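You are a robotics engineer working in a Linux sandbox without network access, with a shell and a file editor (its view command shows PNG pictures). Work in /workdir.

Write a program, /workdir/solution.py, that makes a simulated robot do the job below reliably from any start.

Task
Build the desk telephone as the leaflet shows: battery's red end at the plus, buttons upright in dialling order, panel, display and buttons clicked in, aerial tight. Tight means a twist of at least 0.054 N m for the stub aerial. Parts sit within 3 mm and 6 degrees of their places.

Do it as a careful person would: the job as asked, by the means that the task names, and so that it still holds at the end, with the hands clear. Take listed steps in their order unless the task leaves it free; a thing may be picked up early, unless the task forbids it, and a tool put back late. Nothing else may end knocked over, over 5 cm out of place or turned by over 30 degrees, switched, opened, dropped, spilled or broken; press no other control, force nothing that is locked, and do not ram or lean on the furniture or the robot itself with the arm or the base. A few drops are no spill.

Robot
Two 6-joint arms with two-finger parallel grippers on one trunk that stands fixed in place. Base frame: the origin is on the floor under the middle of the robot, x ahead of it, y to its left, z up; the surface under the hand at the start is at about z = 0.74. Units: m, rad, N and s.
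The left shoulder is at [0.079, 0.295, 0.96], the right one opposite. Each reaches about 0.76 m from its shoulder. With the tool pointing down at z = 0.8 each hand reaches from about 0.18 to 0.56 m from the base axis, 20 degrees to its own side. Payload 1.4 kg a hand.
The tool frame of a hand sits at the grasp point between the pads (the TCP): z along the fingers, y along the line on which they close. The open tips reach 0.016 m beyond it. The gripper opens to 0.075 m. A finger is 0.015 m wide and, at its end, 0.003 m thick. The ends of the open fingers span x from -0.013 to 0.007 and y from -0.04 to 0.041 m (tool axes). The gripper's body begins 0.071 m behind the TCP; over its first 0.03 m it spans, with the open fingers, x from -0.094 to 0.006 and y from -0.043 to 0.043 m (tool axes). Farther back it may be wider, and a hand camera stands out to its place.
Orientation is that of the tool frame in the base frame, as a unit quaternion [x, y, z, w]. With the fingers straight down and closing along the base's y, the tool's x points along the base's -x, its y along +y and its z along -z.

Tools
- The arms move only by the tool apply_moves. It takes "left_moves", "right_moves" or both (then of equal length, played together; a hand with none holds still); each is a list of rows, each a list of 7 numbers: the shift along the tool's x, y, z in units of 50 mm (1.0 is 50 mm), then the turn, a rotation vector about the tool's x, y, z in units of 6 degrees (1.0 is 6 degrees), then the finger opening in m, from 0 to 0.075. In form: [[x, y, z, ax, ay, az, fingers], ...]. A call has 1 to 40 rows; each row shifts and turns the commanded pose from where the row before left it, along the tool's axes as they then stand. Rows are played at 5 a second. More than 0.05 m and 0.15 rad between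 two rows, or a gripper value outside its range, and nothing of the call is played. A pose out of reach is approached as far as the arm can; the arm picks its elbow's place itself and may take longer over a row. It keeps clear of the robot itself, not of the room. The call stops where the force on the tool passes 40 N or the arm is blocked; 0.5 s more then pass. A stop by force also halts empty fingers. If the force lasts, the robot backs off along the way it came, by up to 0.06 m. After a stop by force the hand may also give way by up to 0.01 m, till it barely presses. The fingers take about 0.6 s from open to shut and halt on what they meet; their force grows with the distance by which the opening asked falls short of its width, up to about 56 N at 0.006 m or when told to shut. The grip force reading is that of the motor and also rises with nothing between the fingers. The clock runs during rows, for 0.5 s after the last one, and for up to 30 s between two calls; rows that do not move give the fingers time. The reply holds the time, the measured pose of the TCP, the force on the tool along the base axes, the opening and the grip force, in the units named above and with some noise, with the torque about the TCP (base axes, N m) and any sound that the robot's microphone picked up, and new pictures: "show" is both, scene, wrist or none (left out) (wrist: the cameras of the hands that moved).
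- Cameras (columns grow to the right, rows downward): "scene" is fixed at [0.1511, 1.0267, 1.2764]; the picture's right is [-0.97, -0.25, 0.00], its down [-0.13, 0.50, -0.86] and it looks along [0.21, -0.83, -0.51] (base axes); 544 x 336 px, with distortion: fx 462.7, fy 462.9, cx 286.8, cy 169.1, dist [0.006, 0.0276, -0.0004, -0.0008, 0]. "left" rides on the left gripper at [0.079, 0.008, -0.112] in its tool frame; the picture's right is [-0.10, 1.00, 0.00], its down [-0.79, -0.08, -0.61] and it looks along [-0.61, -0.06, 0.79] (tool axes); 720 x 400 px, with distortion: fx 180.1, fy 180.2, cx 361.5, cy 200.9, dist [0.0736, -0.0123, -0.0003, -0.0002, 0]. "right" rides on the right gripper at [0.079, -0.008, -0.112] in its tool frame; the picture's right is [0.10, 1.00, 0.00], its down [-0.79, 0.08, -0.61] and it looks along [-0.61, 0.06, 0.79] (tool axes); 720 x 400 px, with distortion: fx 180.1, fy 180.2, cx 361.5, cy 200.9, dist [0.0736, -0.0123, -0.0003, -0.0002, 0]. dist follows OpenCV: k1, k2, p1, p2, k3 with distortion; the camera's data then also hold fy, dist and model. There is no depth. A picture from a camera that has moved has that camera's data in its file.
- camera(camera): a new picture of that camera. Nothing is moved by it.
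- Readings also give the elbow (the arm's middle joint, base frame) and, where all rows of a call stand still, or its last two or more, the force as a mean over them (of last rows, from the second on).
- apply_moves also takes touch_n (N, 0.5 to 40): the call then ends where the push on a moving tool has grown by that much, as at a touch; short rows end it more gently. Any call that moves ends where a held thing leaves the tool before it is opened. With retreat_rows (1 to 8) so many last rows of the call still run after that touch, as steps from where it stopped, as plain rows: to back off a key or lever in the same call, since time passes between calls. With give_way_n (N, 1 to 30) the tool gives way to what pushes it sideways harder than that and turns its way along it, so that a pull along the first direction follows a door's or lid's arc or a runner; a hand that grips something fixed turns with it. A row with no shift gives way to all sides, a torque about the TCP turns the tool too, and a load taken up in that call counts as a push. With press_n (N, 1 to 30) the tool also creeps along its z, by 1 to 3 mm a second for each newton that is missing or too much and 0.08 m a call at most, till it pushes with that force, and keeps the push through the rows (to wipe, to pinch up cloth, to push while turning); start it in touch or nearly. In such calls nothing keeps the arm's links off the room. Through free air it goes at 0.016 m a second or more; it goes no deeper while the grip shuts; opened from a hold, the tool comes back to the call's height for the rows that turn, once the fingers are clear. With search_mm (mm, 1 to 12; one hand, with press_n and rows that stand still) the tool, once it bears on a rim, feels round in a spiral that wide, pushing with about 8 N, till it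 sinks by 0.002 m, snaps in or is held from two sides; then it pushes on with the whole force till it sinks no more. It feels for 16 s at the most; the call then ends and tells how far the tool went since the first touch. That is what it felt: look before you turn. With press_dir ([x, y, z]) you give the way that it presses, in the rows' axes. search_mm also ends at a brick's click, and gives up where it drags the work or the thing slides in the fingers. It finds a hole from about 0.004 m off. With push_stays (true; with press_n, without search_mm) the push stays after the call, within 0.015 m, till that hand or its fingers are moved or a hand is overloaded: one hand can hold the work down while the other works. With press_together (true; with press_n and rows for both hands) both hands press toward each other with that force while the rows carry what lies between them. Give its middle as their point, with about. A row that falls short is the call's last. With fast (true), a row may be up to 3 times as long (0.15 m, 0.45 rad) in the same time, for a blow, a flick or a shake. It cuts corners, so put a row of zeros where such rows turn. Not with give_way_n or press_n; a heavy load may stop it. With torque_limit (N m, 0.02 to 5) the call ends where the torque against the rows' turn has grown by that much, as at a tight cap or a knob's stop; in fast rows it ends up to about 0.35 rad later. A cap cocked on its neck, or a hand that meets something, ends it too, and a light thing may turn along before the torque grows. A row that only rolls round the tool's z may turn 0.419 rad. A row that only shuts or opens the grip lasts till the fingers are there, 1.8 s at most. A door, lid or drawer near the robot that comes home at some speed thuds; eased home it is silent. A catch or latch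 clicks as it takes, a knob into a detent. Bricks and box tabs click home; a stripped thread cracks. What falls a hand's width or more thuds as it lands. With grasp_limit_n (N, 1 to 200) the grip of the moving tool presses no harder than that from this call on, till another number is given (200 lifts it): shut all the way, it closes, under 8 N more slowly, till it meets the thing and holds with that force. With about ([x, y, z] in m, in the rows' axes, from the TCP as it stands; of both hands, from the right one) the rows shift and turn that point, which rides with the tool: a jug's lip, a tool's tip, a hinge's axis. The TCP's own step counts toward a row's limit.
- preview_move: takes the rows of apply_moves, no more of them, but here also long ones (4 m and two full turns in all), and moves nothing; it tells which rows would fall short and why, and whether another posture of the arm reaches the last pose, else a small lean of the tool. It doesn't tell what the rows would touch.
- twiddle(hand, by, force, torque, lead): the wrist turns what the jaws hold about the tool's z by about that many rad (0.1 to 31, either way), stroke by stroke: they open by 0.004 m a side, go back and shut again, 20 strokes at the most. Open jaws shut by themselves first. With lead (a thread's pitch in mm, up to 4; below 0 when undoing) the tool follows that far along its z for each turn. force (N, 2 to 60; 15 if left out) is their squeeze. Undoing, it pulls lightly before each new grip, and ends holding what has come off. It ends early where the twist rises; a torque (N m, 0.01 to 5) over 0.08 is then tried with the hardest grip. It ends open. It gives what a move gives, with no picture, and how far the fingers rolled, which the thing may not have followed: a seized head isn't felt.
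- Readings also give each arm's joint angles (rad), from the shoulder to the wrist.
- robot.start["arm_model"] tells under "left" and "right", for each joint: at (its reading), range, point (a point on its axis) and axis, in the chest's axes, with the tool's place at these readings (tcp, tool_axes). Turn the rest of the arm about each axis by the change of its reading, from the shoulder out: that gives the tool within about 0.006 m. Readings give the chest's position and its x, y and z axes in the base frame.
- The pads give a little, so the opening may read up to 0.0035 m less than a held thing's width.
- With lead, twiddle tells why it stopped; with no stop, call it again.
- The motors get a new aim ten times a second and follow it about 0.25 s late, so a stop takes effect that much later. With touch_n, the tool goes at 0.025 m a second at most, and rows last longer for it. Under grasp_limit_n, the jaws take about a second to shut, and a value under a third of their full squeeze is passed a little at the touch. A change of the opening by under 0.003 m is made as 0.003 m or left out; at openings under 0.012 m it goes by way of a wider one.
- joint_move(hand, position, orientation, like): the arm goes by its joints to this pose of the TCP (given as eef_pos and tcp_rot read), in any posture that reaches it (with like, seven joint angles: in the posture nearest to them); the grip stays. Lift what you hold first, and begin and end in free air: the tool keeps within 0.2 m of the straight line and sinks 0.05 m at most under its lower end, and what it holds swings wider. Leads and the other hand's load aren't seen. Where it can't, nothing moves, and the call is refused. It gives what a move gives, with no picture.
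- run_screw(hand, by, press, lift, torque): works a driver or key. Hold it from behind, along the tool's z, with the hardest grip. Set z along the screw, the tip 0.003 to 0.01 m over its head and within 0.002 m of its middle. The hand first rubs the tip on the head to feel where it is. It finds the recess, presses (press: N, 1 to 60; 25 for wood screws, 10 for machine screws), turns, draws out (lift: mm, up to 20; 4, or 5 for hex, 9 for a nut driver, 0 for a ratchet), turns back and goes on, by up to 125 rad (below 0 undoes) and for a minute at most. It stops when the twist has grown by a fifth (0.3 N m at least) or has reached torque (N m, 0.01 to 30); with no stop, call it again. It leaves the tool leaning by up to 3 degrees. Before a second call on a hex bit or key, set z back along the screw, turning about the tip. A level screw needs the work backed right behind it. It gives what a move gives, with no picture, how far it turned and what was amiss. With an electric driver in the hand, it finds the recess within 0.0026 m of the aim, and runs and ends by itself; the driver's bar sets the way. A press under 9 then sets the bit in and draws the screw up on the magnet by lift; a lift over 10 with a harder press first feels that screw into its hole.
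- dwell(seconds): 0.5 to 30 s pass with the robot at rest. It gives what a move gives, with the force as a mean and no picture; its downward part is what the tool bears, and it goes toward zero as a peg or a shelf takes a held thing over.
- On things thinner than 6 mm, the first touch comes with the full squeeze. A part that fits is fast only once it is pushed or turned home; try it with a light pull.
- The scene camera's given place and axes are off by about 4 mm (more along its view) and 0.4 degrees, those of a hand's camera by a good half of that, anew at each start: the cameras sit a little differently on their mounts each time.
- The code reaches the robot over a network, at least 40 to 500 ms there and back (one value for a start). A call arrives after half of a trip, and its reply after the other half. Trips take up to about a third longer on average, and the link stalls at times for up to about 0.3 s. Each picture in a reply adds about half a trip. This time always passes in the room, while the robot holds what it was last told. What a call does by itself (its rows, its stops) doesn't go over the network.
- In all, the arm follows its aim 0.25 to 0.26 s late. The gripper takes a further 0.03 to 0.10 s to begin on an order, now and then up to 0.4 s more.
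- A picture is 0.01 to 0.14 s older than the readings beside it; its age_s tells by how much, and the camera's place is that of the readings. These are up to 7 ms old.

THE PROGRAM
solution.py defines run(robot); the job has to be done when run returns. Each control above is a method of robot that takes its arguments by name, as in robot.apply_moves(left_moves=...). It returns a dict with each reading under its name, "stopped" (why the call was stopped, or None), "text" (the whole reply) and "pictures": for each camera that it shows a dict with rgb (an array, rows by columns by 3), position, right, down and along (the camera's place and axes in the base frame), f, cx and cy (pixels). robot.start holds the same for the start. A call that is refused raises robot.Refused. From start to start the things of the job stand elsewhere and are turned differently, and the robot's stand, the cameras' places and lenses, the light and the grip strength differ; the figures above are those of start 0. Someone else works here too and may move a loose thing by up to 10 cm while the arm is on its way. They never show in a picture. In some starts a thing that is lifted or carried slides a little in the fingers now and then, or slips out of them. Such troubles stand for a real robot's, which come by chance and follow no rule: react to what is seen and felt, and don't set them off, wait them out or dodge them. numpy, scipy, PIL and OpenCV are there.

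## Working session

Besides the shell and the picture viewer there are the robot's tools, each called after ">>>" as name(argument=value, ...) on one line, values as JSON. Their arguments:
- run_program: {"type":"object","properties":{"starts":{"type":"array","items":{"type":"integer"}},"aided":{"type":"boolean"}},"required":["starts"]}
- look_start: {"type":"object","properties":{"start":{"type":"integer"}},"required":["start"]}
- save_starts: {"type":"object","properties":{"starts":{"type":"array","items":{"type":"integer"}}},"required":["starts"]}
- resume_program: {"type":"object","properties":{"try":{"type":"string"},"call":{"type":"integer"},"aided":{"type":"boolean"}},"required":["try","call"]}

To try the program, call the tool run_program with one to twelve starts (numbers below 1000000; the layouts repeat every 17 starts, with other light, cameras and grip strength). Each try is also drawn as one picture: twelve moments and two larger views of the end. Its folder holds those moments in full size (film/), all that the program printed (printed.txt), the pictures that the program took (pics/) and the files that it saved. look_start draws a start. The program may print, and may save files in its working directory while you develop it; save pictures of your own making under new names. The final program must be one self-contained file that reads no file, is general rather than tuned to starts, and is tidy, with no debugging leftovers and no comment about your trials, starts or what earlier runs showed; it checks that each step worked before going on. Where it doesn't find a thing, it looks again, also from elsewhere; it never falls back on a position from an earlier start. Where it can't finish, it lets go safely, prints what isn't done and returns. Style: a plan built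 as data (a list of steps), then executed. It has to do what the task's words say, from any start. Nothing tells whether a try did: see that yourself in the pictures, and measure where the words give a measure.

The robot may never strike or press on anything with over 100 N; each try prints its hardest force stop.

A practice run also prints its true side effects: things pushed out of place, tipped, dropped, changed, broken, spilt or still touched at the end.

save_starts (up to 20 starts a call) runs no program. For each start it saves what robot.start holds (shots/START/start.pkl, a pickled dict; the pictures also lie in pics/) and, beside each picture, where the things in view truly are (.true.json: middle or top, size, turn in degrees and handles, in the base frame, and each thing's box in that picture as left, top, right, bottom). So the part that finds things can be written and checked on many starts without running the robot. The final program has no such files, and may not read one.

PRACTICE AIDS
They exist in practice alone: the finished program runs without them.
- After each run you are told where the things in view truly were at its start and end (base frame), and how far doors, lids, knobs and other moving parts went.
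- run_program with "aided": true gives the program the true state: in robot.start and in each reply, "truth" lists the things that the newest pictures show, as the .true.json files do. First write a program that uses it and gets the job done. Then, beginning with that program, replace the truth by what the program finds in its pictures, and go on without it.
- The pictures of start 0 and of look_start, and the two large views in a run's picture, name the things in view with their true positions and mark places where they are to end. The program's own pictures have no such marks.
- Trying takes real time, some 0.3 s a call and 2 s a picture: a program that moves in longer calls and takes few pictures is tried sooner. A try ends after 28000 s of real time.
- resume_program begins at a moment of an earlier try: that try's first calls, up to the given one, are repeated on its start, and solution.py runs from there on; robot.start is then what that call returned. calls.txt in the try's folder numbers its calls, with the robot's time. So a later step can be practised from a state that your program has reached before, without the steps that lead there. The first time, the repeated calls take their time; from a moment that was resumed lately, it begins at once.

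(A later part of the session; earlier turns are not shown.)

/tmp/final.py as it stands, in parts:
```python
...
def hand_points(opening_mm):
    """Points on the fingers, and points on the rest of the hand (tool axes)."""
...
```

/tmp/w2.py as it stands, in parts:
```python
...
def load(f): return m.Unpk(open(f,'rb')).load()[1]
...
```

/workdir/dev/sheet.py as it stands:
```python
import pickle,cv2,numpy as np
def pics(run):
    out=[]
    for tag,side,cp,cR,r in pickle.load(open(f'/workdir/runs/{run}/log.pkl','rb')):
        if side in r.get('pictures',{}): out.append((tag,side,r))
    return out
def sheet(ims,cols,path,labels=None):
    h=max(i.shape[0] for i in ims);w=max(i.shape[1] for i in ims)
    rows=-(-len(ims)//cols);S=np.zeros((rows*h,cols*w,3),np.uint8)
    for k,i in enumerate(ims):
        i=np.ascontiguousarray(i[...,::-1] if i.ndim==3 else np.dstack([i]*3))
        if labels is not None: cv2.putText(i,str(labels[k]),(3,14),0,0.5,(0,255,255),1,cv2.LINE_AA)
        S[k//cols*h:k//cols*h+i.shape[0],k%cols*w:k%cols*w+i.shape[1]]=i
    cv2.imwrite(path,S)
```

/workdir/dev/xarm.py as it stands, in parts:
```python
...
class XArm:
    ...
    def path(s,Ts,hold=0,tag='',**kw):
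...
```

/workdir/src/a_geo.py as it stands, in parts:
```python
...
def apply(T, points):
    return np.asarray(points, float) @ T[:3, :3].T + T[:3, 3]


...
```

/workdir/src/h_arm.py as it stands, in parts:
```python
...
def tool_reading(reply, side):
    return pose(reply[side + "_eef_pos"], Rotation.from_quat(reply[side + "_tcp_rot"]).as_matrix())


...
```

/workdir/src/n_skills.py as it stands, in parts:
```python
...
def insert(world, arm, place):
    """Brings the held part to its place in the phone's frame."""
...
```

```bash
cd /workdir; cat dev/load.py dev/mk.sh; cat > /tmp/b1.py <<'E'
import sys; sys.path.insert(0,'/workdir/dev')
from load import *
np.set_printoptions(precision=3,suppress=True,linewidth=200)
body=hand_points(75)[1]
rows=[]
for d in sorted(glob.glob('/workdir/runs/*')):
    try: st,log=pickle.load(open(d+'/rec.pkl','rb'))
    except Exception as e: continue
    seen=set()
    for k,(n,kw,r) in enumerate(log,1):
        for s,ax in (('left',(0.06,0.3)),('right',(0.06,-0.3))):
            if s+'_moves' not in kw: continue
            T=tool_reading(r,s); P=apply(T,body); dd=np.linalg.norm(P[:,:2]-ax,axis=1); i=dd.argmin()
            hit=any('out of reach' in key and 'body' in str(r[key]) for key in r)
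            key=(s,)+tuple(T[:3,3].round(2))
            if (dd[i]<0.125 or hit) and key not in seen:
                seen.add(key); rows.append((dd[i],d[14:],k,s,hit,P[i],T[:3,3]))
rows.sort(key=lambda r:r[0])
print(len(rows))
for r in rows[:40]: print('%.3f'%r[0],*r[1:])
print([r[:3] for r in rows[40:] if r[4]])
E
python /tmp/b1.py
```

```text
import glob,sys,pickle,time,os
sys.path.insert(0,'/workdir/dev'); sys.path.insert(0,'/workdir')
for _f in sorted(glob.glob('/workdir/src/*.py')): exec(compile(open(_f).read(),_f,'exec'))
from sheet import sheet,pics
np.set_printoptions(precision=3, suppress=True, linewidth=170)
def start(s): return pickle.load(open(f'/workdir/shots/{s}/start.pkl','rb'))
TAG=['']; QUIET=[False]
def note(*a):
    if not QUIET[0]: print(TAG[0],*a)
def mmdeg(d): return (np.asarray(d)/np.repeat([MM,DEG],3)).round(1)
#!/bin/bash
# mk.sh [dev files]: development build;  mk.sh final: the clean one
cd /workdir
if [ "$1" = final ]; then cat src/*.py | grep -v '#D$' > solution.py
else cat src/*.py > solution.py; printf '\n\nmain = run\n' >> solution.py; cat "$@" dev/harness.py >> solution.py; fi
python -m py_compile solution.pyTraceback (most recent call last):
  File "/tmp/b1.py", line 13, in <module>
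    T=tool_reading(r,s); P=apply(T,body); dd=np.linalg.norm(P[:,:2]-ax,axis=1); i=dd.argmin()
  File "/workdir/src/h_arm.py", line 26, in tool_reading
    return pose(reply[side + "_eef_pos"], Rotation.from_quat(reply[side + "_tcp_rot"]).as_matrix())
                ~~~~~^^^^^^^^^^^^^^^^^^^
KeyError: 'left_eef_pos'
```

```bash
cd /workdir; sed -i "s/if s+'_moves' not in kw: continue/if s+'_moves' not in kw or s+'_eef_pos' not in r: continue/" /tmp/b1.py; python /tmp/b1.py
```

```text
392
0.039 032_start107 1059 left True [0.095 0.319 0.951] [0.232 0.374 0.857]
0.053 032_start107 984 left True [0.109 0.279 0.953] [0.243 0.34  0.858]
0.053 017_start25 1 right False [ 0.113 -0.293  1.109] [ 0.228 -0.271  0.979]
0.053 046_start23 167 left True [0.113 0.303 0.944] [0.259 0.254 0.859]
0.055 018_start18 1 right False [ 0.112 -0.282  1.11 ] [ 0.232 -0.304  0.983]
0.059 032_start107 988 left True [0.119 0.3   0.927] [0.225 0.36  0.846]
0.061 032_start103 783 right False [ 0.121 -0.301  1.112] [ 0.228 -0.323  1.015]
0.061 032_start107 990 left False [0.121 0.295 0.981] [0.23  0.361 0.884]
0.063 046_start23 89 left False [0.097 0.249 0.939] [0.251 0.217 0.861]
0.065 032_start103 317 right False [ 0.124 -0.29   1.127] [ 0.237 -0.313  0.995]
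0.066 032_start103 31 right False [ 0.125 -0.295  1.132] [ 0.239 -0.316  0.999]
0.066 032_start103 674 right False [ 0.126 -0.292  1.127] [ 0.239 -0.314  0.995]
0.068 039_start137 31 right False [ 0.127 -0.295  1.133] [ 0.241 -0.316  1.   ]
0.069 013_start34 6 right False [ 0.129 -0.306  1.131] [ 0.24  -0.305  0.999]
0.069 039_start137 279 right False [ 0.129 -0.293  1.131] [ 0.243 -0.314  1.   ]
0.069 046_start18 31 right False [ 0.129 -0.293  1.13 ] [ 0.242 -0.315  0.998]
0.070 015_start17 8 right False [ 0.13  -0.305  1.133] [ 0.241 -0.304  0.999]
0.070 046_start18 378 right False [ 0.13  -0.293  1.13 ] [ 0.243 -0.317  0.998]
0.070 034_start120 31 right False [ 0.13  -0.296  1.131] [ 0.243 -0.318  0.999]
0.070 032_start107 1005 left False [0.13 0.29 0.91] [0.234 0.318 0.81 ]
0.071 015_start34 8 right False [ 0.13  -0.307  1.131] [ 0.242 -0.305  0.999]
0.071 016_start34 8 right False [ 0.131 -0.305  1.132] [ 0.242 -0.304  0.999]
0.071 034_start120 214 right False [ 0.131 -0.298  1.131] [ 0.245 -0.32   1.   ]
0.071 016_start17 8 right False [ 0.131 -0.306  1.132] [ 0.241 -0.305  0.998]
0.072 013_start17 6 right False [ 0.131 -0.305  1.132] [ 0.242 -0.304  0.999]
0.072 017_start17 1 right False [ 0.132 -0.305  1.13 ] [ 0.242 -0.303  0.997]
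0.072 012_start17 1 right False [ 0.132 -0.305  1.131] [ 0.242 -0.303  0.997]
0.072 016_start34 111 right False [ 0.132 -0.309  1.133] [ 0.243 -0.306  1.   ]
0.073 013_start34 163 right False [ 0.132 -0.309  1.131] [ 0.243 -0.306  0.997]
0.073 018_start29 1 right False [ 0.133 -0.307  1.122] [ 0.244 -0.309  0.989]
0.073 046_start21 51 right False [ 0.133 -0.304  1.101] [ 0.236 -0.313  1.001]
0.073 034_start115 31 right False [ 0.133 -0.303  1.098] [ 0.238 -0.31   1.   ]
0.074 012_start34 1 right False [ 0.134 -0.304  1.135] [ 0.244 -0.302  1.001]
0.075 019_start54 924 right False [ 0.135 -0.298  1.109] [ 0.235 -0.309  1.006]
0.075 013_start34 113 right False [ 0.135 -0.307  1.133] [ 0.245 -0.304  0.999]
0.076 018_start26 1 right False [ 0.136 -0.308  1.138] [ 0.246 -0.313  1.005]
0.077 043_start33 829 right False [ 0.136 -0.313  1.139] [ 0.246 -0.315  1.005]
0.077 041_start152 41 right False [ 0.136 -0.314  1.133] [ 0.247 -0.317  1.   ]
0.078 033_start113 31 right False [ 0.137 -0.308  1.097] [ 0.242 -0.312  0.998]
0.078 042_start147 3 right False [ 0.138 -0.306  1.096] [ 0.242 -0.31   0.997]
[(np.float64(0.30862523049808316), '013_start17', 129)]
```

```bash
cd /workdir; cat dev/resume.sh dev/state.py /tmp/w1.py /tmp/w4.py dev/x_slip.py; sed -i 's/if (dd\[i\]<0.125 or hit)/if (dd[i]<0.1 and P[i,2]<1.05 or hit)/' /tmp/b1.py; python /tmp/b1.py
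```

```text
#!/bin/bash
# resume.sh RUN 'step title part' [steps] [extra.py]: a build that goes on from that step's saved state; prints the call
cd /workdir
python - "$@" <<'P'
import sys,pickle,base64,glob
d=sorted(glob.glob(f'/workdir/runs/{sys.argv[1]}*'))[0]; S=pickle.load(open(d+'/states.pkl','rb'))
n=[k for k,v in S.items() if sys.argv[2] in v[0]][0]
open('/tmp/state.py','w').write('STATE = %r\nSTEPS = %s\n'%(base64.b85encode(S[n][1]),sys.argv[3] if len(sys.argv)>3 else 99)); print(d,'call',n,S[n][0],len(S[n][1]))
P
dev/mk.sh /tmp/state.py ${@:4}
"state(run, title): the World at a step's start, under the present code"
import sys; sys.path.insert(0,'/workdir/dev')
from replay import *
import zlib
def state(run,title,m=None):
    m=m or module('/workdir'); d=rundir(run); S=pickle.load(open(d+'/states.pkl','rb'))
    n=[k for k,v in S.items() if title in v[0]][0]
    F=Fake(d); F.k=n; R=m.Rec(F); R.n=n
    t,W=m.Unpk(io.BytesIO(zlib.decompress(S[n][1]))).load()
    for name,fresh in m.all_parts().items():
        for k,v in vars(fresh).items():
            if k in ('seat','depth','spot') or not hasattr(W.parts[name],k): setattr(W.parts[name],k,v)
    m.note=lambda *a: print(*a)
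    return m,W
import sys; sys.path.insert(0,'/workdir/dev')
from state import *
run,title,stop,out=sys.argv[1:5]
d=rundir(run); m,W=state(run,title,module(d)); m.note=lambda *a:None
class Stop(BaseException): pass
fh=m.first_hop
def hop(world,part,*a,**k):
    if world.robot.n>=int(stop):
        f=io.BytesIO(); m.Pk(f).dump((title,world)); open(out,'wb').write(f.getvalue()); print('saved at',world.robot.n); raise Stop
    return fh(world,part,*a,**k)
m.first_hop=hop
for p in W.parts.values(): pass
try: m._carry_out(W,[s for s in m.PLAN if title in s.title][0])
except Stop: pass
import sys; sys.path.insert(0,'/tmp')
from w2 import *
import zlib,base64
W=load(sys.argv[1]); f=io.BytesIO(); m.Pk(f).dump((sys.argv[2],W))
open('/tmp/state.py','w').write('STATE = %r\nSTEPS = 1\n'%base64.b85encode(zlib.compress(f.getvalue())))
"lets go of a carried part somewhere on its way, once a part"
SLIPPED = set()
_command = Arm.command
def command(self, aims, rest=0, **options):
    part = self.held
    if part and len(aims) > 2 and not options and rest == 0 and id(part) not in SLIPPED:
        rng = np.random.default_rng(int(self.reply['t'] * 100))
        if rng.uniform() < CHANCES.get(part.name.split()[0], 0.4):
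            SLIPPED.add(id(part))
            k = max(rng.integers(1, len(aims), 2))
            _command(self, aims[:k])
            self.held, self.opening = None, min(OPEN, self.width + 0.008)
            _command(self, aims[k:k + 1], 2)
            self.opening = 0.0
            _command(self, [], 4)
            self.held = part
            note('SLIPPED', part.name, apply(self.T @ self.hold, part.shape.middle).round(3), self.width, extra(self.reply))
            if not self.holding: raise Halted('dropped for a test')
            return _command(self, aims[k + 1:], rest)
    return _command(self, aims, rest, **options)
Arm.command = command
CHANCES = {'button': 0.12, 'base': 0.2}
37
0.039 032_start107 1059 left True [0.095 0.319 0.951] [0.232 0.374 0.857]
0.053 032_start107 984 left True [0.109 0.279 0.953] [0.243 0.34  0.858]
0.053 046_start23 167 left True [0.113 0.303 0.944] [0.259 0.254 0.859]
0.059 032_start107 988 left True [0.119 0.3   0.927] [0.225 0.36  0.846]
0.061 032_start107 990 left False [0.121 0.295 0.981] [0.23  0.361 0.884]
0.063 046_start23 89 left False [0.097 0.249 0.939] [0.251 0.217 0.861]
0.070 032_start107 1005 left False [0.13 0.29 0.91] [0.234 0.318 0.81 ]
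0.085 013_start17 33 left False [0.145 0.306 0.875] [0.209 0.38  0.766]
0.085 013_start34 35 left False [0.145 0.306 0.886] [0.209 0.379 0.777]
0.085 013_start34 36 left False [0.145 0.306 0.873] [0.208 0.379 0.763]
0.086 016_start17 52 left False [0.13  0.349 0.894] [0.205 0.352 0.768]
0.086 013_start17 32 left False [0.146 0.308 0.886] [0.21  0.381 0.776]
0.086 016_start17 51 left False [0.13  0.35  0.898] [0.207 0.351 0.773]
0.087 015_start17 59 left False [0.129 0.353 0.893] [0.202 0.355 0.766]
0.088 015_start17 57 left False [0.132 0.351 0.895] [0.204 0.353 0.767]
0.089 013_start17 30 left False [0.148 0.308 0.903] [0.211 0.381 0.792]
0.089 013_start34 33 left False [0.149 0.307 0.904] [0.212 0.381 0.794]
0.089 015_start17 56 left False [0.132 0.353 0.898] [0.208 0.352 0.772]
0.090 046_start23 87 left False [0.145 0.272 0.941] [0.291 0.219 0.86 ]
0.091 039_start136 359 right False [ 0.141 -0.26   0.942] [ 0.212 -0.226  0.861]
0.091 011_start0 37 left False [0.113 0.374 0.883] [0.209 0.367 0.772]
0.092 013_start0 34 left False [0.115 0.374 0.874] [0.213 0.368 0.765]
0.092 013_start0 33 left False [0.116 0.373 0.885] [0.213 0.368 0.776]
0.092 011_start0 40 left False [0.116 0.374 0.875] [0.212 0.367 0.765]
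0.093 011_start0 35 left False [0.117 0.373 0.902] [0.213 0.366 0.792]
0.093 013_start0 31 left False [0.118 0.373 0.902] [0.214 0.365 0.792]
0.094 011_start0 38 left False [0.117 0.374 0.877] [0.215 0.368 0.768]
0.094 013_start0 37 left False [0.118 0.374 0.894] [0.218 0.369 0.787]
0.095 016_start17 49 left False [0.136 0.356 0.916] [0.213 0.354 0.792]
0.095 011_start0 43 left False [0.119 0.374 0.897] [0.218 0.368 0.789]
0.095 015_start17 54 left False [0.136 0.357 0.917] [0.213 0.355 0.793]
0.096 016_start34 62 left False [0.138 0.356 0.917] [0.214 0.355 0.792]
0.098 016_start0 52 left False [0.137 0.361 0.917] [0.213 0.361 0.792]
0.098 016_start34 69 left False [0.138 0.36  0.909] [0.217 0.362 0.785]
0.099 016_start34 64 left False [0.136 0.363 0.896] [0.213 0.365 0.772]
0.099 016_start34 66 left False [0.135 0.365 0.887] [0.212 0.367 0.762]
0.309 013_start17 129 left True [0.273 0.077 0.936] [ 0.243 -0.038  0.807]
[]
```

```bash
cd /workdir; cat src/g_parts.py src/l_route.py
```

```text
# ---------------------------------------------------------------- the parts (mm; origin at the bottom's middle)

MAT_TOP, MAT_THICKNESS = 0.746, 0.006
KEYS = {name: (-50 + 32 * column, 14 - 27 * row)
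        for row, names in enumerate([["1", "2", "3", "call"], "456", "789", "*0#"])
        for column, name in enumerate(names)}


def mat_shape():
    shape = Shape(8.0)
    shape.box(-174.6, 174.6, -429.8, 429.8, -6, 0, edges=False)
    shape.loop(rectangle(0, 0, 349.2, 859.6), 0, (0, 1), (1, 0), ROUND, 0.5)
    shape.loop(rectangle(0, 0, 349.2, 859.6), -6, (0, -1), (1, 0), ROUND, 0.2)
    shape.loop(rectangle(0, 0, 336.2, 846.6), 0, (0, 1), (0, 1), LINE)
    return shape.done()


def base_shape():
    shape = Shape()
    shape.loop(rectangle(0, 0, 190, 180), 24, (0, 1), (1, 0))
    shape.loop(rectangle(0, 0, 190, 180), 0, (1, 0), (1, 0), weight=0.1)
    for x, y in rectangle(0, 0, 190, 180):
        shape.edge((x, y, 0), (x, y, 24), (x, 0, 0), (0, y, 0))
    shape.loop(rectangle(29, 0, 125.5, 173.5), 24, (0, 1), (-1, 0))
    shape.loop(rectangle(29, 0, 125.5, 173.5), 5, (0, 1), (-1, 0), HOLLOW, 0.5)
    shape.ring(29, 0, 125.5, 173.5, 3.2, 0, 24)
    shape.box(-95, 95, -90, 90, 0, 5, edges=False)
    shape.box(-95, -34, -90, 90, 0, 16, edges=False)
    shape.box(-95, -34, -33.8, 33.8, 0, 24, edges=False)
    for y in (-59, 59):
        shape.pocket(-66, y, 45.4, 45.4, 24, 2.5)
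        shape.loop(rectangle(-66, y, 45.4, 45.4), 16, (0, 1), (-1, 0), HOLLOW, 0.5)
        shape.ring(-66, y, 45.4, 45.4, 3, 0, 21.5)
        shape.ring(-66, y, 50.4, 50.4, 3.7, 0, 24)
    shape.mark(rectangle(2, -42, 52, 38), 9)
    shape.loop(rectangle(2, -42, 47, 33), 7.9, (-1, 1), (-1, 1))
    shape.mark(rectangle(58, -42, 44, 44), 9)
    shape.mark(circle(58, -42, 19.4, 32), 9)
    for x, y in itertools.product((-13, 71), (23, 65)):
        shape.lathe(x, y, [(4, 5), (4, 9)], foot=0)
    for x in (-14, 72):
        shape.lathe(x, 44, [(2, 5), (2, 14), (0.8, 16)], sides=12, foot=0)
    return shape.done()


def panel_shape():
    shape = Shape()
    shape.loop(rectangle(0, 0, 132, 180), 14, (0, 1), (1, 0))
    shape.loop(rectangle(0, 0, 132, 180), 4.4, (1, 0), (1, 0), weight=0.3)
    shape.box(-62, 62, -86, 86, 0, 4.4, edges=False)
    shape.box(-66, 66, -90, 90, 4.4, 7, edges=False)
    for x, y in KEYS.values():
        shape.pocket(x, y, 20.6, 14.6, 14, 1.2)
        shape.loop(rectangle(x, y, 20.6, 14.6), 7, (0, 1), (-1, 0), HOLLOW, 0.5)
    for y0, y1 in ((-90, -74.3), (-59.7, -47.3), (-32.7, -20.3), (-5.7, 6.7), (21.3, 90)):
        shape.box(-66, 66, y0, y1, 7, 13, edges=False)
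    for x0, x1, y1 in ((-66, -60.3, 22), (-39.7, -28.3, 22), (-7.7, 3.7, 22), (24.3, 35.7, 22), (56.3, 66, 22),
                       (35, 57, 6.7)):
        shape.box(x0, x1, -90, y1, 7, 13, edges=False)
    shape.loop(rectangle(-14, 60, 88, 40), 24, (0, 1), (1, 0))
    shape.loop(rectangle(-14, 60, 88, 40), 14, (0, 1), (1, 0), HOLLOW, 0.5)
    shape.pocket(-14, 60, 80.7, 32.7, 24, 1.3)
    shape.loop(rectangle(-14, 60, 80.7, 32.7), 14, (0, 1), (-1, 0), HOLLOW, 0.5)
    shape.ring(-14, 60, 80.7, 32.7, 3.6, 13, 22.9)
    shape.lathe(50, 74, [(3, 13), (3, 20), (2, 21)], sides=12, foot=0)
    return shape.done()


def battery_shape():
    shape = Shape(2.0)
    shape.box(-23, 23, -16, 16, 0, 12, foot=0.3)
    shape.edge((8.3, -16, 12), (8.3, 16, 12), UP, UP)
    return shape.done()


def speaker_shape():
    shape = Shape(2.0)
    shape.lathe(0, 0, [(18, 0), (18, 3.7)], sides=24, foot=0.5)
    shape.lathe(0, 0, [(11, 3.7), (11, 14)], sides=20, foot=0.1)
    return shape.done()


def board_shape():
    shape = Shape()
    shape.box(-50, 50, -28, 28, 0, 1.6, foot=0.3)
    shape.box(-17, 17, -14, 14, 1.6, 10.6, foot=0.1)
    for x in (-43, 43):
        shape.mark(circle(x, 0, 2.7, 8), 1.6, 0.7)
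    return shape.done()


def display_shape():
    shape = Shape()
    shape.box(-40, 40, -16, 16, 0, 18, foot=0.3)
    shape.mark(rectangle(0, 3.8, 72.7, 20.3), 18)
    shape.mark(rectangle(0, -10.3, 31.7, 3.3), 18)
    return shape.done()


def button_shape():
    shape = Shape(1.5)
    shape.box(-10, 10, -7, 7, 0, 17)
    return shape.done()


def aerial_shape():
    shape = Shape(2.0)
    shape.lathe(0, 0, [(9.2, 0), (9.2, 14)], sides=20)
    shape.lathe(0, 0, [(7.1, 14), (6.5, 67)], sides=20, foot=0)
    return shape.done()


def handset_shape():
    shape = Shape()
    for y in (-59, 59):
        shape.rounded(-22.1, 22.1, y - 22.1, y + 22.1, 0, 27, 4.9, foot=0.3)
    shape.rounded(-19, 19, -76.2, 76.2, 19.6, 36, 5.9)
    return shape.done()


def rails_shape():
    shape = Shape()
    shape.box(-50, 50, -28, 28, -8, 0)
    return shape.done()


def spot_shape():
    shape = Shape()
    shape.box(-1, 1, -1, 1, -1, 0)
    return shape.done()


def seat(x, y, z):
    return shift(x * MM, y * MM, z * MM)


def grips(tip, closing, width, pitches, cost=0.0, back=0.0, floor=-99.0):
    """Ways to hold a part, each as (the tool's pose in the part's frame, the width between the fingers, a cost).

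    The fingertips lie round the point `tip`, drawn `back` along the fingers and kept above `floor`, and close along
    the part's axis `closing`. At pitch 0 they come from above; a greater pitch leans the hand toward its camera.
    """
    down = {"x": spin("z", 90), "y": spin("z", 0), "z": spin("x", 90)}[closing] @ spin("y", 180)
    return [(seat(*tip[:2], max(tip[2], floor + 6.4 * abs(np.sin(pitch * DEG)))) @ down @ spin("z", flip)
             @ spin("y", -pitch) @ shift(z=-TIP - back * MM), width * MM, cost)
            for flip in (0, 180) for pitch in pitches]


class Kind:
    """What parts of one sort have in common.

    `paint` lists patches (middle and size, in mm) with their tint, and `sides` the ways they may lie, each with the
    height where their outline is crispest. Turned about their upright by one of the `twins` (degrees), they are as
    before. They may be let go on the mat while they still lean by `slack` degrees.
    """

    def __init__(self, shape, ways, paint=(), sides=(), twins=(0,), slack=0):
        self.shape, self.sides = shape, sides
        ways = [(tool, width, cost) for tool, width, cost in ways
                if shape.distance(apply(tool, hand_points(75)[1])).min() > 0.008
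                and (not width or shape.distance(apply(tool, hand_points(round(width / MM))[0])).min() > 0)]
        self.tools, self.widths, self.costs = map(np.array, zip(*ways))
        self.twins = np.array([spin("z", degrees) for degrees in twins])
        self.paint = [((middle + grid(*[(-0.5, 0, 0.5)] * 3) * size) * MM, tint) for middle, size, tint in paint]
        tips = self.tools @ shift(z=TIP)
        between = np.linalg.inv(tips)[:, None] @ tips
        tilts = np.degrees(np.arccos(np.clip(between[..., 2, 2], -1, 1)))
        tilts[(between[..., 1, 1] < 0.999) | (abs(between[..., :3, 3]).max(-1) > 0.002) | (tilts > slack + 1)] = np.inf
        self.neighbours, self.tilts = np.argsort(tilts)[:, :5], np.sort(tilts)[:, :5]


LEANS, ALL_ROUND, UPRIGHT = range(-30, 41, 10), range(-180, 180, 10), np.eye(4)
MAT = mat_shape()
BASE = Kind(base_shape(), grips((-64.4, 0, 12), "x", 61.3, LEANS, 0.3) + grips((93.4, 0, 10), "x", 3.3, LEANS, 0.2)
            + grips((0, 88.4, 10), "y", 3.3, LEANS) + grips((0, -88.4, 11), "y", 3.3, LEANS),
            [((0, 0, 15), (160, 150, 0), PALE)], [(UPRIGHT, 24)])
PANEL = Kind(panel_shape(), grips((-8, 60, 16.5), "y", 40, LEANS, floor=15)
             + grips((28.2, 60, 16.5), "x", 3.6, LEANS, 0.5, floor=15),
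             [((0, 0, 14), (110, 160, 0), DARK)], [(UPRIGHT, 14)])
BATTERY = Kind(battery_shape(), grips((0, 0, 6.5), "y", 32, LEANS) + grips((0, 0, 6.5), "x", 46, LEANS, 0.1),
               [((-7, 0, 12), (26, 25, 0), GREEN), ((16, 0, 12), (8, 24, 0), RED)], [(UPRIGHT, 12)], slack=10)
SPEAKER = Kind(speaker_shape(), grips((0, 0, 7), "y", 22, LEANS, floor=5),
               [((0, 0, 14), (10, 10, 0), OTHER), ((0, 0, 4), (22, 22, 0), OTHER)], [(UPRIGHT, 3)],
               range(0, 360, 15), slack=10)
BOARD = Kind(board_shape(), grips((0, 0, 5.3), "y", 28, LEANS, floor=3.8)
             + grips((0, 0, 5), "x", 34, LEANS, 0.05, floor=3)
             + [way for side in (-1, 1) for way in grips((side * 10, 0, 5.3), "y", 28, (30, 40), 0.25, floor=3.8)
                + grips((0, side * 7, 5), "x", 34, (30, 40), 0.25, floor=3)],
             [((side * 35, 0, 1.6), (20, 44, 0), GREEN) for side in (-1, 1)], [(shift(z=0.008), 9), (UPRIGHT, 3)],
             slack=10)
DISPLAY = Kind(display_shape(), grips((0, 0, 12.5), "y", 32, LEANS, floor=11.7),
               [((0, 4, 18), (60, 12, 0), PALE)] + [((side * 28, -11, 18), (14, 4, 0), DARK) for side in (-1, 1)],
               [(UPRIGHT, 17)], slack=10)
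BUTTON = Kind(button_shape(), grips((0, 0, 8.5), "x", 20, ALL_ROUND, 0.0, 1.5)
              + grips((0, 0, 8.5), "y", 14, ALL_ROUND, 0.05, 1.5) + grips((0, 0, 8.5), "z", 17, ALL_ROUND, 0.1, 1.5),
              [((0, 0, 8.5), (16, 10, 13), BRIGHT)], [(UPRIGHT, 17), (spin("x", 90), 14), (spin("y", 90), 20)],
              slack=20)
AERIAL = Kind(aerial_shape(), grips((0, 0, 35), "x", 13.6, [0]) + grips((0, 0, 38), "x", 13.6, [-55, -45, 45, 55])
              + grips((0, 0, 32), "x", 13.8, [-125, -110, -90, -70, 70, 90, 110, 125], 0.0, -3.0),
              [((0, 0, 34), (6, 6, 58), DARK)], [(spin("x", 92.5), 9), (UPRIGHT, 9)], range(0, 360, 15))
HANDSET = Kind(handset_shape(), [way for y, width in ((0, 38), (-20, 38), (20, 38), (-50, 44.2), (50, 44.2))
                                 for way in grips((0, y, 14), "x", width, LEANS, abs(y) / 60, floor=13)],
               [((0, 0, 36), (24, 140, 0), PALE)], [(UPRIGHT, 29)], (0, 180))
CASED = Kind(BASE.shape.joined(PANEL.shape, seat(29, 0, 19.8)), grips((-91.8, 59, 18), "x", 6.3, [0]),
             [((-64, 0, 24), (50, 160, 0), PALE), ((29, 0, 34), (120, 160, 0), DARK)], [(UPRIGHT, 29)])
SPOT = Kind(spot_shape(), grips((0, 0, 0), "y", 0, LEANS, floor=0), twins=range(0, 180, 15))


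class Part(Body):
    """A part with its `seat` in the base's frame, which it enters `depth` (mm) before it is home.

    One that clicks in has a `spot` to press on and needs about that `push` (N). A loose one is `perched` on other
    things, or else lies `raised` so far over the mat; one that has `fallen` may be anywhere. `misses` counts the
    pictures in a row that have not borne it out, `fumbles` the times that the fingers have failed to take it, and
    `screwed` how far (rad) it is screwed on.
    """

    def __init__(self, name, kind, place=None, depth=0, spot=None, push=0):
        super().__init__(kind.shape, None)
        self.name, self.kind, self.seat, self.depth, self.spot, self.push = name, kind, place, depth * MM, spot, push
        self.fitted, self.perched, self.raised, self.leeway = False, False, 0.0, None
        self.misses, self.fumbles, self.screwed, self.last_seen, self.fallen = 0, 0, 0.0, None, False
        self.forget_sign()

    def forget_sign(self):
        """Drops the `evidence` for what is written on a button and which way round, and the `margins` that it gives."""
        self.evidence, self.margins = np.zeros((len(KEYS), 4)), (0, 0)

    def lose(self, near):
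        """Forgets where the part is and how it lies, but for a point that it should be near."""
        self.T, self.last_seen, self.misses = None, near, 0
        self.fallen |= self.perched
        self.forget_sign()

    def trust(self, within):
        """Lets the part count as a landmark that lies `within` so many mm of where it is believed."""
        A = lever(pose(self.middle), self.T)
        self.leeway = A @ spread(within, within * MM / max(self.shape.radius, 0.03) / DEG) @ A.T


def all_parts():
    parts = [Part("base", BASE), Part("speaker", SPEAKER, seat(58, -42, 5), 4),
             Part("battery", BATTERY, seat(2, -42, 5), 4), Part("board", BOARD, seat(29, 44, 9), 7),
             Part("panel", PANEL, seat(29, 0, 19.8), 4.4, seat(-2, 0.5, 14), 24),
             Part("display", DISPLAY, seat(15, 60, 33.8), 10, seat(0, 0, 18), 24),
             Part("aerial", AERIAL, seat(79, 74, 35.3), 5.5), Part("handset", HANDSET, seat(-66, 0, 16), 8)]
    parts += [Part("button " + key, BUTTON, seat(29 + x, y, 26.8), 7, seat(0, 0, 17), 13)
              for key, (x, y) in KEYS.items()]
    return {part.name: part for part in parts}


# ---------------------------------------------------------------- choosing grips, and places to grip anew

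HOVER = 0.03
SPANS = range(30, 106, 15)
Hop = collections.namedtuple("Hop", "cost arm start grip rise end release")


class Stuck(Trouble):
    """No grip will do for a part as it lies."""


def effort(world, arm, relief, kind, poses, spare, seated=False):
    """For each pose of a part and each of its grips, what it costs the arm to hold it so (inf where it can't).

    The fingers are taken to stand `spare` (m) wider than the part.
    """
    tools = poses[:, None] @ kind.tools
    lean = np.degrees(np.arccos(np.clip(-tools[..., 2, 2], -1, 1)))
    steepest = 60 if kind is AERIAL and not seated else 46 if not seated else 2 if kind is AERIAL else 32
    steepest, costs = steepest + 4 * world.daring * (steepest > 2), np.full(lean.shape, np.inf)
    rise = shift(z=0.055 / (1 + world.daring) if kind is AERIAL and seated else HOVER)
    level = abs(tools[..., 2, 1]) < 0.4 + 0.1 * world.daring
    for width in np.unique(kind.widths):
        index = np.nonzero((lean < steepest) & level & (kind.widths == width))
        q, room = arm.calibration.postures(tools[index])
        room += 0.04 * world.daring
        index, q, room = tuple(i[room > 0.02] for i in index), q[room > 0.02], room[room > 0.02]
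        if len(q):
            room = np.minimum(room, arm.calibration.postures(rise @ tools[index])[1] + 0.04 * world.daring)
            free = relief.clearance(arm, tools[index], q, min(OPEN, width + spare)) + 0.0015 * world.daring
            cost = ((1.0 if seated else 0.4) * (lean[index] / 40) ** 2 + 8 * np.maximum(0, 0.25 - room) ** 2
                    + 0.3 * np.maximum(0, 1 - free / 0.004) + kind.costs[index[1]])
            costs[index] = np.where((room > 0.01) & (free > (-0.001 if seated else 0.0005)), cost, np.inf)
    return costs


def free_places(world, relief, part):
    """Poses on the mat where the part can be set down: as it lies now, or on a side that is nearer to upright."""
    shape = part.shape
    now = laid_flat(shape, part.T)
    sides = [laid_flat(shape, T) for T in (np.eye(4), spin("x", 90), spin("x", -90))]
    sides = [now] * int(now[2, 2] < 0.5) + sides[:3 if now[2, 2] < -0.5 else 1]
    step, turn = (0.025, 20) if part.kind in (BUTTON, AERIAL, SPEAKER) else (0.015, 15)
    spots = grid(np.arange(-0.15, 0.1, step), np.arange(-0.405, 0.41, step)) + world.mat.T[:2, 3]
    turns = np.array([spin("z", yaw) for yaw in range(0, 360, turn)])
    poses = (np.array([shift(x, y, MAT_TOP) for x, y in spots])[:, None] @ turns).reshape(-1, 4, 4)
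    places = []
    for side in sides:
        side = shift(*-apply(side, shape.middle)[:2]) @ side
        bulk = grid(*(np.linspace(a, b, 2 + int((b - a) / 0.02)) for a, b in zip(shape.low, shape.high)))
        outline = np.unique(np.round(apply(side, bulk) * [1, 1, 0], 4), axis=0)
        borne = outline * (0.4 if part.kind in (BOARD, DISPLAY) else 1.0)
        corners = borne @ poses[:, :3, :3].transpose(0, 2, 1) + poses[:, None, :3, 3] - world.mat.T[:3, 3]
        on_mat = (abs(corners[..., :2]) < MAT.high[:2] + (0.006 if part is world.phone else -0.008)).all((1, 2))
        places.append(poses[on_mat & (relief.over("coarse", poses, outline) > -MM)] @ shift(z=-MAT_TOP) @ side)
    return np.concatenate(places)


def toppling(kind, costs):
    """Setting-down costs, given that a part may be let go leaning a little. Also returns the grips to pose by."""
    options = costs[:, kind.neighbours] + kind.tilts / 40
    return options.min(2), kind.neighbours[np.arange(costs.shape[1]), options.argmin(2)]


def first_hop(world, part, goal, seated=True):
    """The first of the fewest and easiest carries that bring a part to a goal.

    `start` and `end` are the part's poses before and after the carry. A part that lies among other things may be
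    taken higher up than usual, by `rise`. `release` is None if the carry ends at the goal, else the grip whose tool
    pose is used to set the part down.
    """
    kind, arms = part.kind, list(world.arms.values())
    reliefs = [world.relief(arm, but=[part]) for arm in arms]
    starts, goals = part.T @ kind.twins, goal @ kind.twins

    def table(poses, spare, seated=False):
        return np.array([effort(world, arm, relief, kind, poses, spare, seated) for arm, relief in zip(arms, reliefs)])

    rises = np.arange(4 if part.perched else 1) * 0.002
    picking = np.array([table(shift(z=rise) @ starts, 0.012) + 150 * rise for rise in rises])
    picking, rises, ending = picking.min(0), rises[picking.argmin(0)], table(goals, 0.004, seated)
    if not np.isfinite(ending.min()):
        raise Trouble(f"no hand gets at the place for the {part.name}")
    holding, ends, releases = ending.min(1), goals[ending.argmin(1)], np.full(ending.shape[::2], -1)
    if (picking.min(1) + holding).min() > 1.8:
        places = free_places(world, world.relief(None, but=[part]), part)
        spots = places[:, :2, 3]
        detour = np.linalg.norm(spots - part.T[:2, 3], axis=1) + np.linalg.norm(spots - goal[:2, 3], axis=1)
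        crowded = reliefs[0].maps["links"][reliefs[0].cells(places[:, :3, 3])] > MAT_TOP + MM
        taking = table(places, 0.012)
        setting, posed = map(np.array, zip(*(toppling(kind, costs) for costs in taking)))
        for _ in range(3):
            onward = (taking + holding[:, None]).min((0, 2))
            if len(kind.twins) > 2:
                spot = np.unique(spots.round(3), axis=0, return_inverse=True)[1]
                onward = minimum(onward, spot, spot)
            total = setting + (onward + 1.0 + detour + 0.15 * crowded)[:, None]
            best, better = total.argmin(1), total.min(1) < holding
            holding = np.minimum(holding, total.min(1))
            ends[better] = places[best[better]]
            releases[better] = np.take_along_axis(posed, best[:, None], 1)[:, 0][better]
    total = picking + holding[:, None]
    a, twin, grip = np.unravel_index(total.argmin(), total.shape)
    if not np.isfinite(total.min()):
        raise Stuck(f"no way is open to move the {part.name}")
    release = releases[a, grip] if releases[a, grip] >= 0 else None
    return Hop(total.min(), arms[a], starts[twin], grip, rises[a, twin, grip], ends[a, grip], release)


def stroke_efforts(world, arm, relief, seats):
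    """For strokes of each of the `SPANS`, each pose of the aerial's seat and each of its twins, taken clockwise: what
    it costs the arm to turn the aerial on from there."""
    poses = (seats[:, None] @ AERIAL.twins[::-1]).reshape(-1, 4, 4)
    costs = effort(world, arm, relief, AERIAL, poses, 0.018, True)[:, 0].reshape(len(seats), -1)
    return np.array([np.max([np.roll(costs, -k, axis=1) for k in range(span // 15 + 1)], axis=0) + 45 / (span - 10)
                     for span in SPANS])


def bench_place(world):
    """The place for the base where the hands get at all the seats most easily, or None if it is best left alone."""
    phone, arms = world.phone, list(world.arms.values())
    bare = Relief(world.mat, [])
    places = np.concatenate([[phone.T], free_places(world, world.relief(None, but=[phone]), phone)])
    costs = np.min([stroke_efforts(world, arm, bare, places @ world.parts["aerial"].seat)[1:].min((0, 2))
                    for arm in arms], axis=0)
    for name in ("speaker", "battery", "board", "panel", "display", "handset",
                 "button 1", "button call", "button *", "button #"):
        part, open_ = world.parts[name], np.isfinite(costs)
        weight = 3 if part.kind is BUTTON else 1
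        seats = places[open_] @ part.seat
        twins = part.kind.twins[::max(1, len(part.kind.twins) // 8)]
        efforts = np.array([[effort(world, arm, bare, part.kind, seats @ twin, 0.004, True).min(1) for twin in twins]
                            for arm in arms])
        costs[open_] += weight * efforts.min((0, 1))
    note('bench', len(places), 'now %.2f' % costs[0], 'best', np.sort(costs)[:3])  #D
    costs[1:] += 0.7 + np.linalg.norm(places[1:, :2, 3] - phone.T[:2, 3], axis=1)
    order = np.argsort(costs)
    firsts = np.unique([round(yaw_of(T)) for T in places[order]], return_index=True)[1]
    best, board = (np.inf, 0), world.parts["board"]
    for k in order[np.sort(firsts)][:10]:
        if costs[k] >= best[0]:
            break
        try:
            cost = costs[k] + (first_hop(world, phone, places[k], False).cost if k else 0)
            phone.T = places[k]
            best = min(best, (cost + first_hop(world, board, phone.T @ board.seat).cost, k))
            note('   choice', k, places[k][:2, 3], round(yaw_of(places[k])), round(costs[k], 2), round(cost, 2), best)  #D
        except Trouble:
            continue
        finally:
            phone.T = places[0]
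    k = best[1] if np.isfinite(best[0]) else order[0]
    return places[k] if k else None
```

```bash
cd /workdir; cat src/n_skills.py
```

```text
# ---------------------------------------------------------------- taking, setting down and fitting

TIGHT = 0.085  # the twist (N m) that the aerial is given, safely over the 0.054 asked for
THREAD = 6 * np.pi  # about how far (rad) it turns till then
RUN_UP = 4


def overlap_of(part, T, tool):
    """How far the fingers reach down past the top of a part at T."""
    return apply(T, part.shape.hull)[:, 2].max() - apply(tool, hand_points(0)[0])[:, 2].min()


def headroom(part, T, tool):
    """How far the tool has to rise for the fingers to be well above a part at T."""
    return max(HOVER, overlap_of(part, T, tool) + 0.02)


def roomy(world, arm, tool, opening):
    """An opening of the fingers, widened as far as they have room at that pose of the tool."""
    relief = world.relief(arm)
    free = np.array([relief.over("fine", tool[None], hand_points(round(opening / MM) + more)[0])[0]
                     for more in range(0, 21, 4)])
    steps = np.argmin(np.r_[free > min(free[0] - 0.0002, 0.002), False])
    return min(OPEN, opening + 0.004 * max(steps - 2, 0))


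def reach_for(world, arm, part, grip, opening):
    """Brings the open fingers round a lying part, with the tool at `grip` in the part's frame.

    They keep well inside the board's edges, which overhang its rails.
    """
    clear_way(world, arm)
    arm.opening = opening if part.kind is BOARD else roomy(world, arm, part.T @ grip, opening)
    world.travel(arm, shift(z=headroom(part, part.T, part.T @ grip)) @ part.T @ grip)
    before = part.T
    support = world.refit(part, [world.look(arm)], as_before=True)
    note(' take', part.name, arm.side, 'lean %.0f' % angle_between(arm.T[:3, 2], -UP), 'sup %.2f' % support, mmdeg(gap(part.T, before)))  #D
    part.misses = 1
    if support < 0.45:
        part.T = before
        raise Trouble(f"the {part.name} is not where it was")
    goal = shift(z=0.0015 * (part.fumbles % (3 if part.perched else 2))) @ part.T @ grip
    part.fumbles += 1
    above = shift(z=overlap_of(part, part.T, goal) + 0.002) @ goal
    arm.step(above)
    arm.settle(above, 2.0, 1.2)
    arm.step(goal)
    arm.settle(goal, 1.3, 1.5)


def take(world, part, hop):
    """Grips a lying part, learns how it sits in the fingers and lifts it a little."""
    arm, width, grip = hop.arm, part.kind.widths[hop.grip], part.kind.tools[hop.grip]
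    part.T = hop.start
    world.sounds.clear()
    reach_for(world, arm, part, shift(*hop.rise * part.T[2, :3]) @ grip,
              width + (0.03 if part.kind is AERIAL and part.T[2, 2] > 0.9 else 0.012))
    e = mmdeg(gap(arm.T, part.T @ grip))  #D
    arm.set_fingers(0, 4)
    if not -0.004 < arm.width - width < 0.0015:
        raise Trouble(f"the fingers missed the {part.name}")
    view = world.look(arm)
    off = gap(inverse(arm.T) @ part.T @ grip, np.eye(4)) * [1, 0, 1, 0, 1, 0]
    arm.held, arm.grip, arm.hold = part, hop.grip, nudge(np.eye(4), off) @ inverse(grip)
    level = np.r_[np.cross(arm.T[2, :3], [0, 1, 0]), 0, 0, 0] * 1.5 * MM
    H = arm.hold  #D
    upright = np.r_[arm.T[2, :3], 0, 0, 0] * np.sqrt(arm.calibration.truth(arm.read)[1][2, 2])
    arm.hold, arm.clearness = arm.fit_held(view, arm.hold,
                                           spread(0.3, 0.4) + np.outer(level, level) + np.outer(upright, upright))
    note('   grip', e, 'w %.1f' % (arm.width / MM), 'sup %.2f' % arm.clearness, mmdeg(gap(arm.hold, H)), 'sz %.2f' % (arm.calibration.truth(arm.read)[1][2, 2] ** .5 / MM))  #D
    if arm.clearness < 0.36 and part.fumbles < 3:
        let_go(world, arm, 0.012)
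        raise Trouble(f"the {part.name} sits badly in the fingers")
    part.fumbles, part.fallen = 0, False
    arm.lift(0.025)


def let_go(world, arm, spare):
    part = arm.held
    opening = max(arm.width, part.kind.widths[arm.grip]) + spare + 0.018 * (part.kind is AERIAL)
    opening = roomy(world, arm, arm.T, opening)
    arm.ease()
    arm.held = None
    arm.set_fingers(opening)
    arm.lift(headroom(part, arm.T @ arm.hold, arm.T))


def set_down(world, arm, tool):
    """Sets the held part down on the mat, with the tool about at that pose, and sees how it has come to lie."""
    part = arm.held

    def resting(T):
        lowest = min(apply(T @ arm.hold, part.shape.hull)[:, 2].min(), apply(T, hand_points(0)[0])[:, 2].min())
        return shift(z=MAT_TOP - lowest) @ T

    world.travel(arm, shift(z=0.02) @ resting(tool))
    arm.watch_held(world.look(arm))
    arm.step(shift(z=0.004) @ resting(tool))
    if arm.push < 10:
        arm.step(shift(z=-0.0005) @ resting(arm.T))
    note('   put', 'z %.1f' % ((arm.T[2, 3] - resting(arm.T)[2, 3]) / MM), arm.push, 'tilt %.0f' % angle_between((arm.T @ arm.hold)[:3, 2], UP))  #D
    part.T, part.perched, part.raised, part.misses = laid_flat(part.shape, arm.T @ arm.hold), False, 0.0, 1
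    part.trust(4)
    let_go(world, arm, 0.012)
    if part.T[2, 2] > 0.5:
        best = part.evidence.max(1, keepdims=True)
        part.evidence, part.margins = np.maximum(part.evidence, best - CERTAIN / 2), (0, 0)
    expected = part.T
    support = world.refit(part, [world.look(arm)])
    part.misses = int(support < 0.5 or apart(part.T, expected, 6.5, 15))
    note('   lies %.2f' % support, mmdeg(gap(part.T, expected)))  #D


def turn_in_place(world, part):
    """Pinches a long part askew where no hand can take it squarely, and turns it to point at that hand's shoulder."""
    arms, kind, middle = list(world.arms.values()), part.kind, part.middle

    def about(degrees):
        return shift(*middle) @ spin("z", degrees) @ shift(*-middle)

    skews = np.repeat([-45, -35, -25, -15, 15, 25, 35, 45], len(kind.twins))
    poses = np.array([about(skew) for skew in skews]) @ part.T @ np.tile(kind.twins, (8, 1, 1))
    costs = np.array([effort(world, arm, world.relief(arm, but=[part]), kind, poses, 0.04) for arm in arms])
    costs += abs(skews[:, None]) / 100
    a, k, grip = np.unravel_index(costs.argmin(), costs.shape)
    arm, outward, tool = arms[a], middle - arms[a].chain.points[0], poses[k] @ kind.tools[grip]
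    turn = wrap(np.degrees(np.arctan2(outward[1], outward[0])) - yaw_of(tool), 180) + 0.2 * skews[k]
    if not np.isfinite(costs.min()) or abs(skews[k] + turn) < 25:
        raise Trouble(f"no hand can get at the {part.name}")
    reach_for(world, arm, part, inverse(part.T) @ tool, kind.widths[grip] + 0.04)
    arm.set_fingers(0, 5)
    note('   turn', skews[k], turn, arm.width, kind.widths[grip])  #D
    part.lose(middle)
    part.fumbles, start = 0, arm.T
    for share in (0.3, 0.6, 0.9, 1):
        arm.step(shift(z=0.004 * (share < 1)) @ about(share * turn) @ start, rest=1)
    arm.set_fingers(arm.width + 0.02)
    arm.lift(0.05)


def insert(world, arm, place):
    """Brings the held part to its place in the phone's frame."""
    part, phone = arm.held, world.phone
    home = min(part.depth - 0.0022, 0.003)

    def above(height):
        return shift(z=height) @ phone.T @ place @ inverse(arm.hold)

    def is_in(off, slack=0.0):
        return (off[2] < min(home + slack, part.depth - 0.0015)
                and np.hypot(*off[:2]) < np.clip(part.depth - off[2] - 0.001, 0.002, 0.0045))

    def sight(pushed=False):
        if not arm.watch_held(world.look(arm), range(-8 * pushed, 13)):
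            raise Trouble(f"the {part.name} is no longer seen in the fingers")
        if phone.misses:
            raise Trouble("the base is not where it was")
        note('    sight off', mmdeg(gap(arm.T @ arm.hold, phone.T @ place)), 'push', arm.push)  #D

    world.travel(arm, above(part.depth + 0.016))
    sight()
    for attempt in range(5):
        arm.step(above(part.depth + 0.005), 0.008 * (attempt > 0))
        sight(attempt > 0)
        n = world.robot.n  #D
        arm.settle(above(part.depth + 0.003), 0.6, 0.8, arm.hold[:3, 3])
        note('    settled in', world.robot.n - n, mmdeg(gap(arm.T @ arm.hold, above(part.depth + 0.003) @ arm.hold)))  #D
        arm.step(shift(z=arm.error(above(part.depth - 0.0055), arm.hold[:3, 3])[2]) @ arm.T)
        note('    kin', mmdeg(gap(arm.T @ arm.hold, above(0) @ arm.hold)), extra(arm.reply))  #D
        arm.feel(phone.T @ place, is_in)
        if world.sounds.clicked:
            return
        view, hold = world.look(arm, False), arm.hold
        arm.watch_held(view, () if attempt % 2 else range(-8, 1))
        off = gap(view.T @ inverse(arm.mount) @ arm.hold, phone.T @ place)
        note('    sight off', mmdeg(off), 'push', arm.push)  #D
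        if world.sounds.clicked or is_in(off, 0.0005 + 0.0007 * attempt):
            return
        arm.hold = hold
        arm.lift(max(0.012, part.depth + 0.006 - off[2]))
    raise Trouble(f"the {part.name} does not go in")


def leave(world, part, arm):
    """Lets go of a part in its seat and makes sure, if need be from several sides, that it has stayed there."""
    phone = world.phone
    part.T, part.perched = phone.T @ part.seat, True
    part.trust(3)
    let_go(world, arm, 0.007)
    views = [world.look(arm)]
    while True:
        part.T = phone.T @ part.seat
        support = world.refit(part, views, 4)
        off = np.sqrt(3 * np.mean(apply(part.T - phone.T @ part.seat, part.shape.points) ** 2))
        note('   done', part.name, '%.2f' % support, mmdeg(gap(part.T, phone.T @ part.seat)), '%.1f' % (off / MM), world.sounds)  #D
        if world.sounds.clicked or support > BORNE_OUT and off < 0.0027:
            return
        view = look_at(world, part.middle[None], before=views) if len(views) < 3 else None
        if not view:
            part.misses = int(support < 0.5)
            raise Trouble(f"the {part.name} has not stayed in its seat")
        views.append(view)


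def click_in(world, part):
    """Presses on a part in its seat with the shut fingertips till it clicks."""
    arms, poses = list(world.arms.values()), world.phone.T @ part.seat @ part.spot @ SPOT.twins
    reliefs = [world.relief(arm, but=[part]) for arm in arms]
    costs = np.array([effort(world, arm, relief, SPOT, poses, 0.0, True) for arm, relief in zip(arms, reliefs)])
    if not np.isfinite(costs.min()):
        raise Trouble(f"no hand can press on the {part.name}")
    a, twin, grip = np.unravel_index(costs.argmin(), costs.shape)
    arm, touch = arms[a], inverse(world.phone.T) @ poses[twin] @ SPOT.tools[grip]
    clear_way(world, arm)
    arm.opening = 0.0
    world.travel(arm, shift(z=HOVER) @ world.phone.T @ touch)
    for force in (part.push + 4, part.push + 11):
        world.look(arm)
        arm.step(shift(z=0.012) @ world.phone.T @ touch)
        arm.settle(shift(z=0.007) @ world.phone.T @ touch, 1.5, 3)
        arm.step(shift(z=-0.006) @ arm.T)
        arm.press(force)
        arm.lift(HOVER)
        if world.sounds.clicked:
            return
    part.forget_sign()
    raise Trouble(f"the {part.name} does not click in")


def widest_stroke(world, aerial):
    """The arm that has most room to turn the aerial, and its tool's poses in the phone's frame, in clockwise order."""
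    arms, seats = list(world.arms.values()), (world.phone.T @ aerial.seat)[None]
    costs = np.array([stroke_efforts(world, arm, world.relief(arm), seats)[:, 0] for arm in arms])
    if not np.isfinite(costs.min()):
        raise Trouble("no hand can turn the aerial")
    a, span, twin = np.unravel_index(costs.argmin(), costs.shape)
    note('  strokes', arms[a].side, SPANS[span], costs.min())  #D
    first = aerial.seat @ AERIAL.twins[::-1][twin]
    return arms[a], [first @ spin("z", -degrees) @ AERIAL.tools[0] for degrees in np.arange(0, SPANS[span] + 1, 2.5)]


def stroke(world, arm, tools, lag):
    """Grips the aerial afresh and turns it slowly through the tool's poses, but no farther than till it is tight.

    The open fingers first run up through a few of the poses, so that the joints' friction is steady when the twist is
    felt. `lag`, by which the aim has to lead there, is kept up to date. Returns how far (rad) the aerial has turned,
    and whether the twist stopped it.
    """
    phone = world.phone

    def aims(poses):
        return [nudge(arm.calibration.reading(phone.T @ tool), lag) for tool in poses]

    for _ in range(4):
        turn = wrap(yaw_of(arm.T) - yaw_of(phone.T @ tools[0]))
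        arm.command(aims([tools[0] @ spin("z", -share * turn) for share in (0.75, 0.5, 0.25)] + tools[:RUN_UP + 1]))
        world.look(arm)
        error = arm.error(phone.T @ tools[RUN_UP], (0, 0, TIP))
        note('   run up', (error / MM).round(1))  #D
        if np.linalg.norm(error * [1, 1, 0.5]) < 0.002:
            break
        lag[:3] += 0.8 * error
    arm.set_fingers(0, 4)
    if abs(arm.width - AERIAL.widths[0]) > 0.004:
        raise Trouble("the fingers missed the aerial")
    start, stopped = arm.T, False
    t0 = arm.reply[arm.side + '_wrist_torque'][2]  #D
    try:
        arm.command(aims(tools[RUN_UP + 1:]), torque_limit=TIGHT)
    except Halted:
        stopped = "torque" in str(arm.reply["stopped"])
    turned = wrap(yaw_of(start) - yaw_of(arm.T)) * DEG
    note('   stroke', '%.2f' % turned, '%.1f' % (world.parts['aerial'].screwed + turned), arm.width, t0, arm.reply[arm.side + '_wrist_torque'][2], arm.reply[arm.side + '_force'], str(arm.reply['stopped'])[:18], world.sounds)  #D
    arm.set_fingers(AERIAL.widths[0] + 0.018)
    return turned, stopped


def screw_on(world):
    """Turns the aerial down on its stud, stroke by stroke, till several fresh grips in a row can turn it no farther."""
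    aerial, phone = world.parts["aerial"], world.phone
    account(world)
    arm, tools = widest_stroke(world, aerial)
    rise, middle = shift(z=headroom(aerial, aerial.seat, tools[0])), tools[len(tools) // 2]
    clear_way(world, arm)
    arm.opening = AERIAL.widths[0] + 0.03
    world.travel(arm, rise @ phone.T @ middle)
    world.look(arm)
    arm.step(rise @ phone.T @ middle)
    arm.step(phone.T @ middle)
    lag, balks = gap(arm.aim, arm.read), 0
    for _ in range(15 + 600 // (len(tools) - RUN_UP)):
        turned, stopped = stroke(world, arm, tools, lag)
        aerial.screwed += turned
        balks = balks + 1 if stopped and turned < 0.2 else 0
        if balks >= (3 if aerial.screwed > THREAD - 1 else 6):
            return arm.lift(rise[2, 3])
    raise Trouble("the aerial does not come tight")


def put_aside(world, arm):
    """Sets the held part down at the nearest free place, or else where it was taken from."""
    part = arm.held
    arm.lift(0.025)
    tool, part.T = part.T @ inverse(arm.hold), arm.T @ arm.hold
    places = free_places(world, world.relief(None), part)
    if len(places):
        costs, grips = toppling(part.kind, effort(world, arm, world.relief(arm), part.kind, places, 0.012))
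        costs = costs[:, arm.grip] + np.linalg.norm(places[:, :2, 3] - part.T[:2, 3], axis=1)
        if np.isfinite(costs.min()):
            tool = places[costs.argmin()] @ part.kind.tools[grips[costs.argmin(), arm.grip]]
    set_down(world, arm, tool)


def recover(world):
    """Frees the hands after trouble: what they still hold is set down, and what they have lost counts as astray."""
    for arm in world.arms.values():
        if arm.held and world.sounds.clicked:
            let_go(world, arm, 0.007)
        elif arm.holding:
            put_aside(world, arm)
        elif arm.held:
            part, arm.held = arm.held, None
            part.fallen = True
            part.lose(apply(arm.T @ arm.hold, part.shape.middle))
        if arm.T[2, 3] < MAT_TOP + 0.1:
            arm.ease()
            arm.set_fingers(max(arm.opening, arm.width + 0.008))
            arm.lift(0.04)
```

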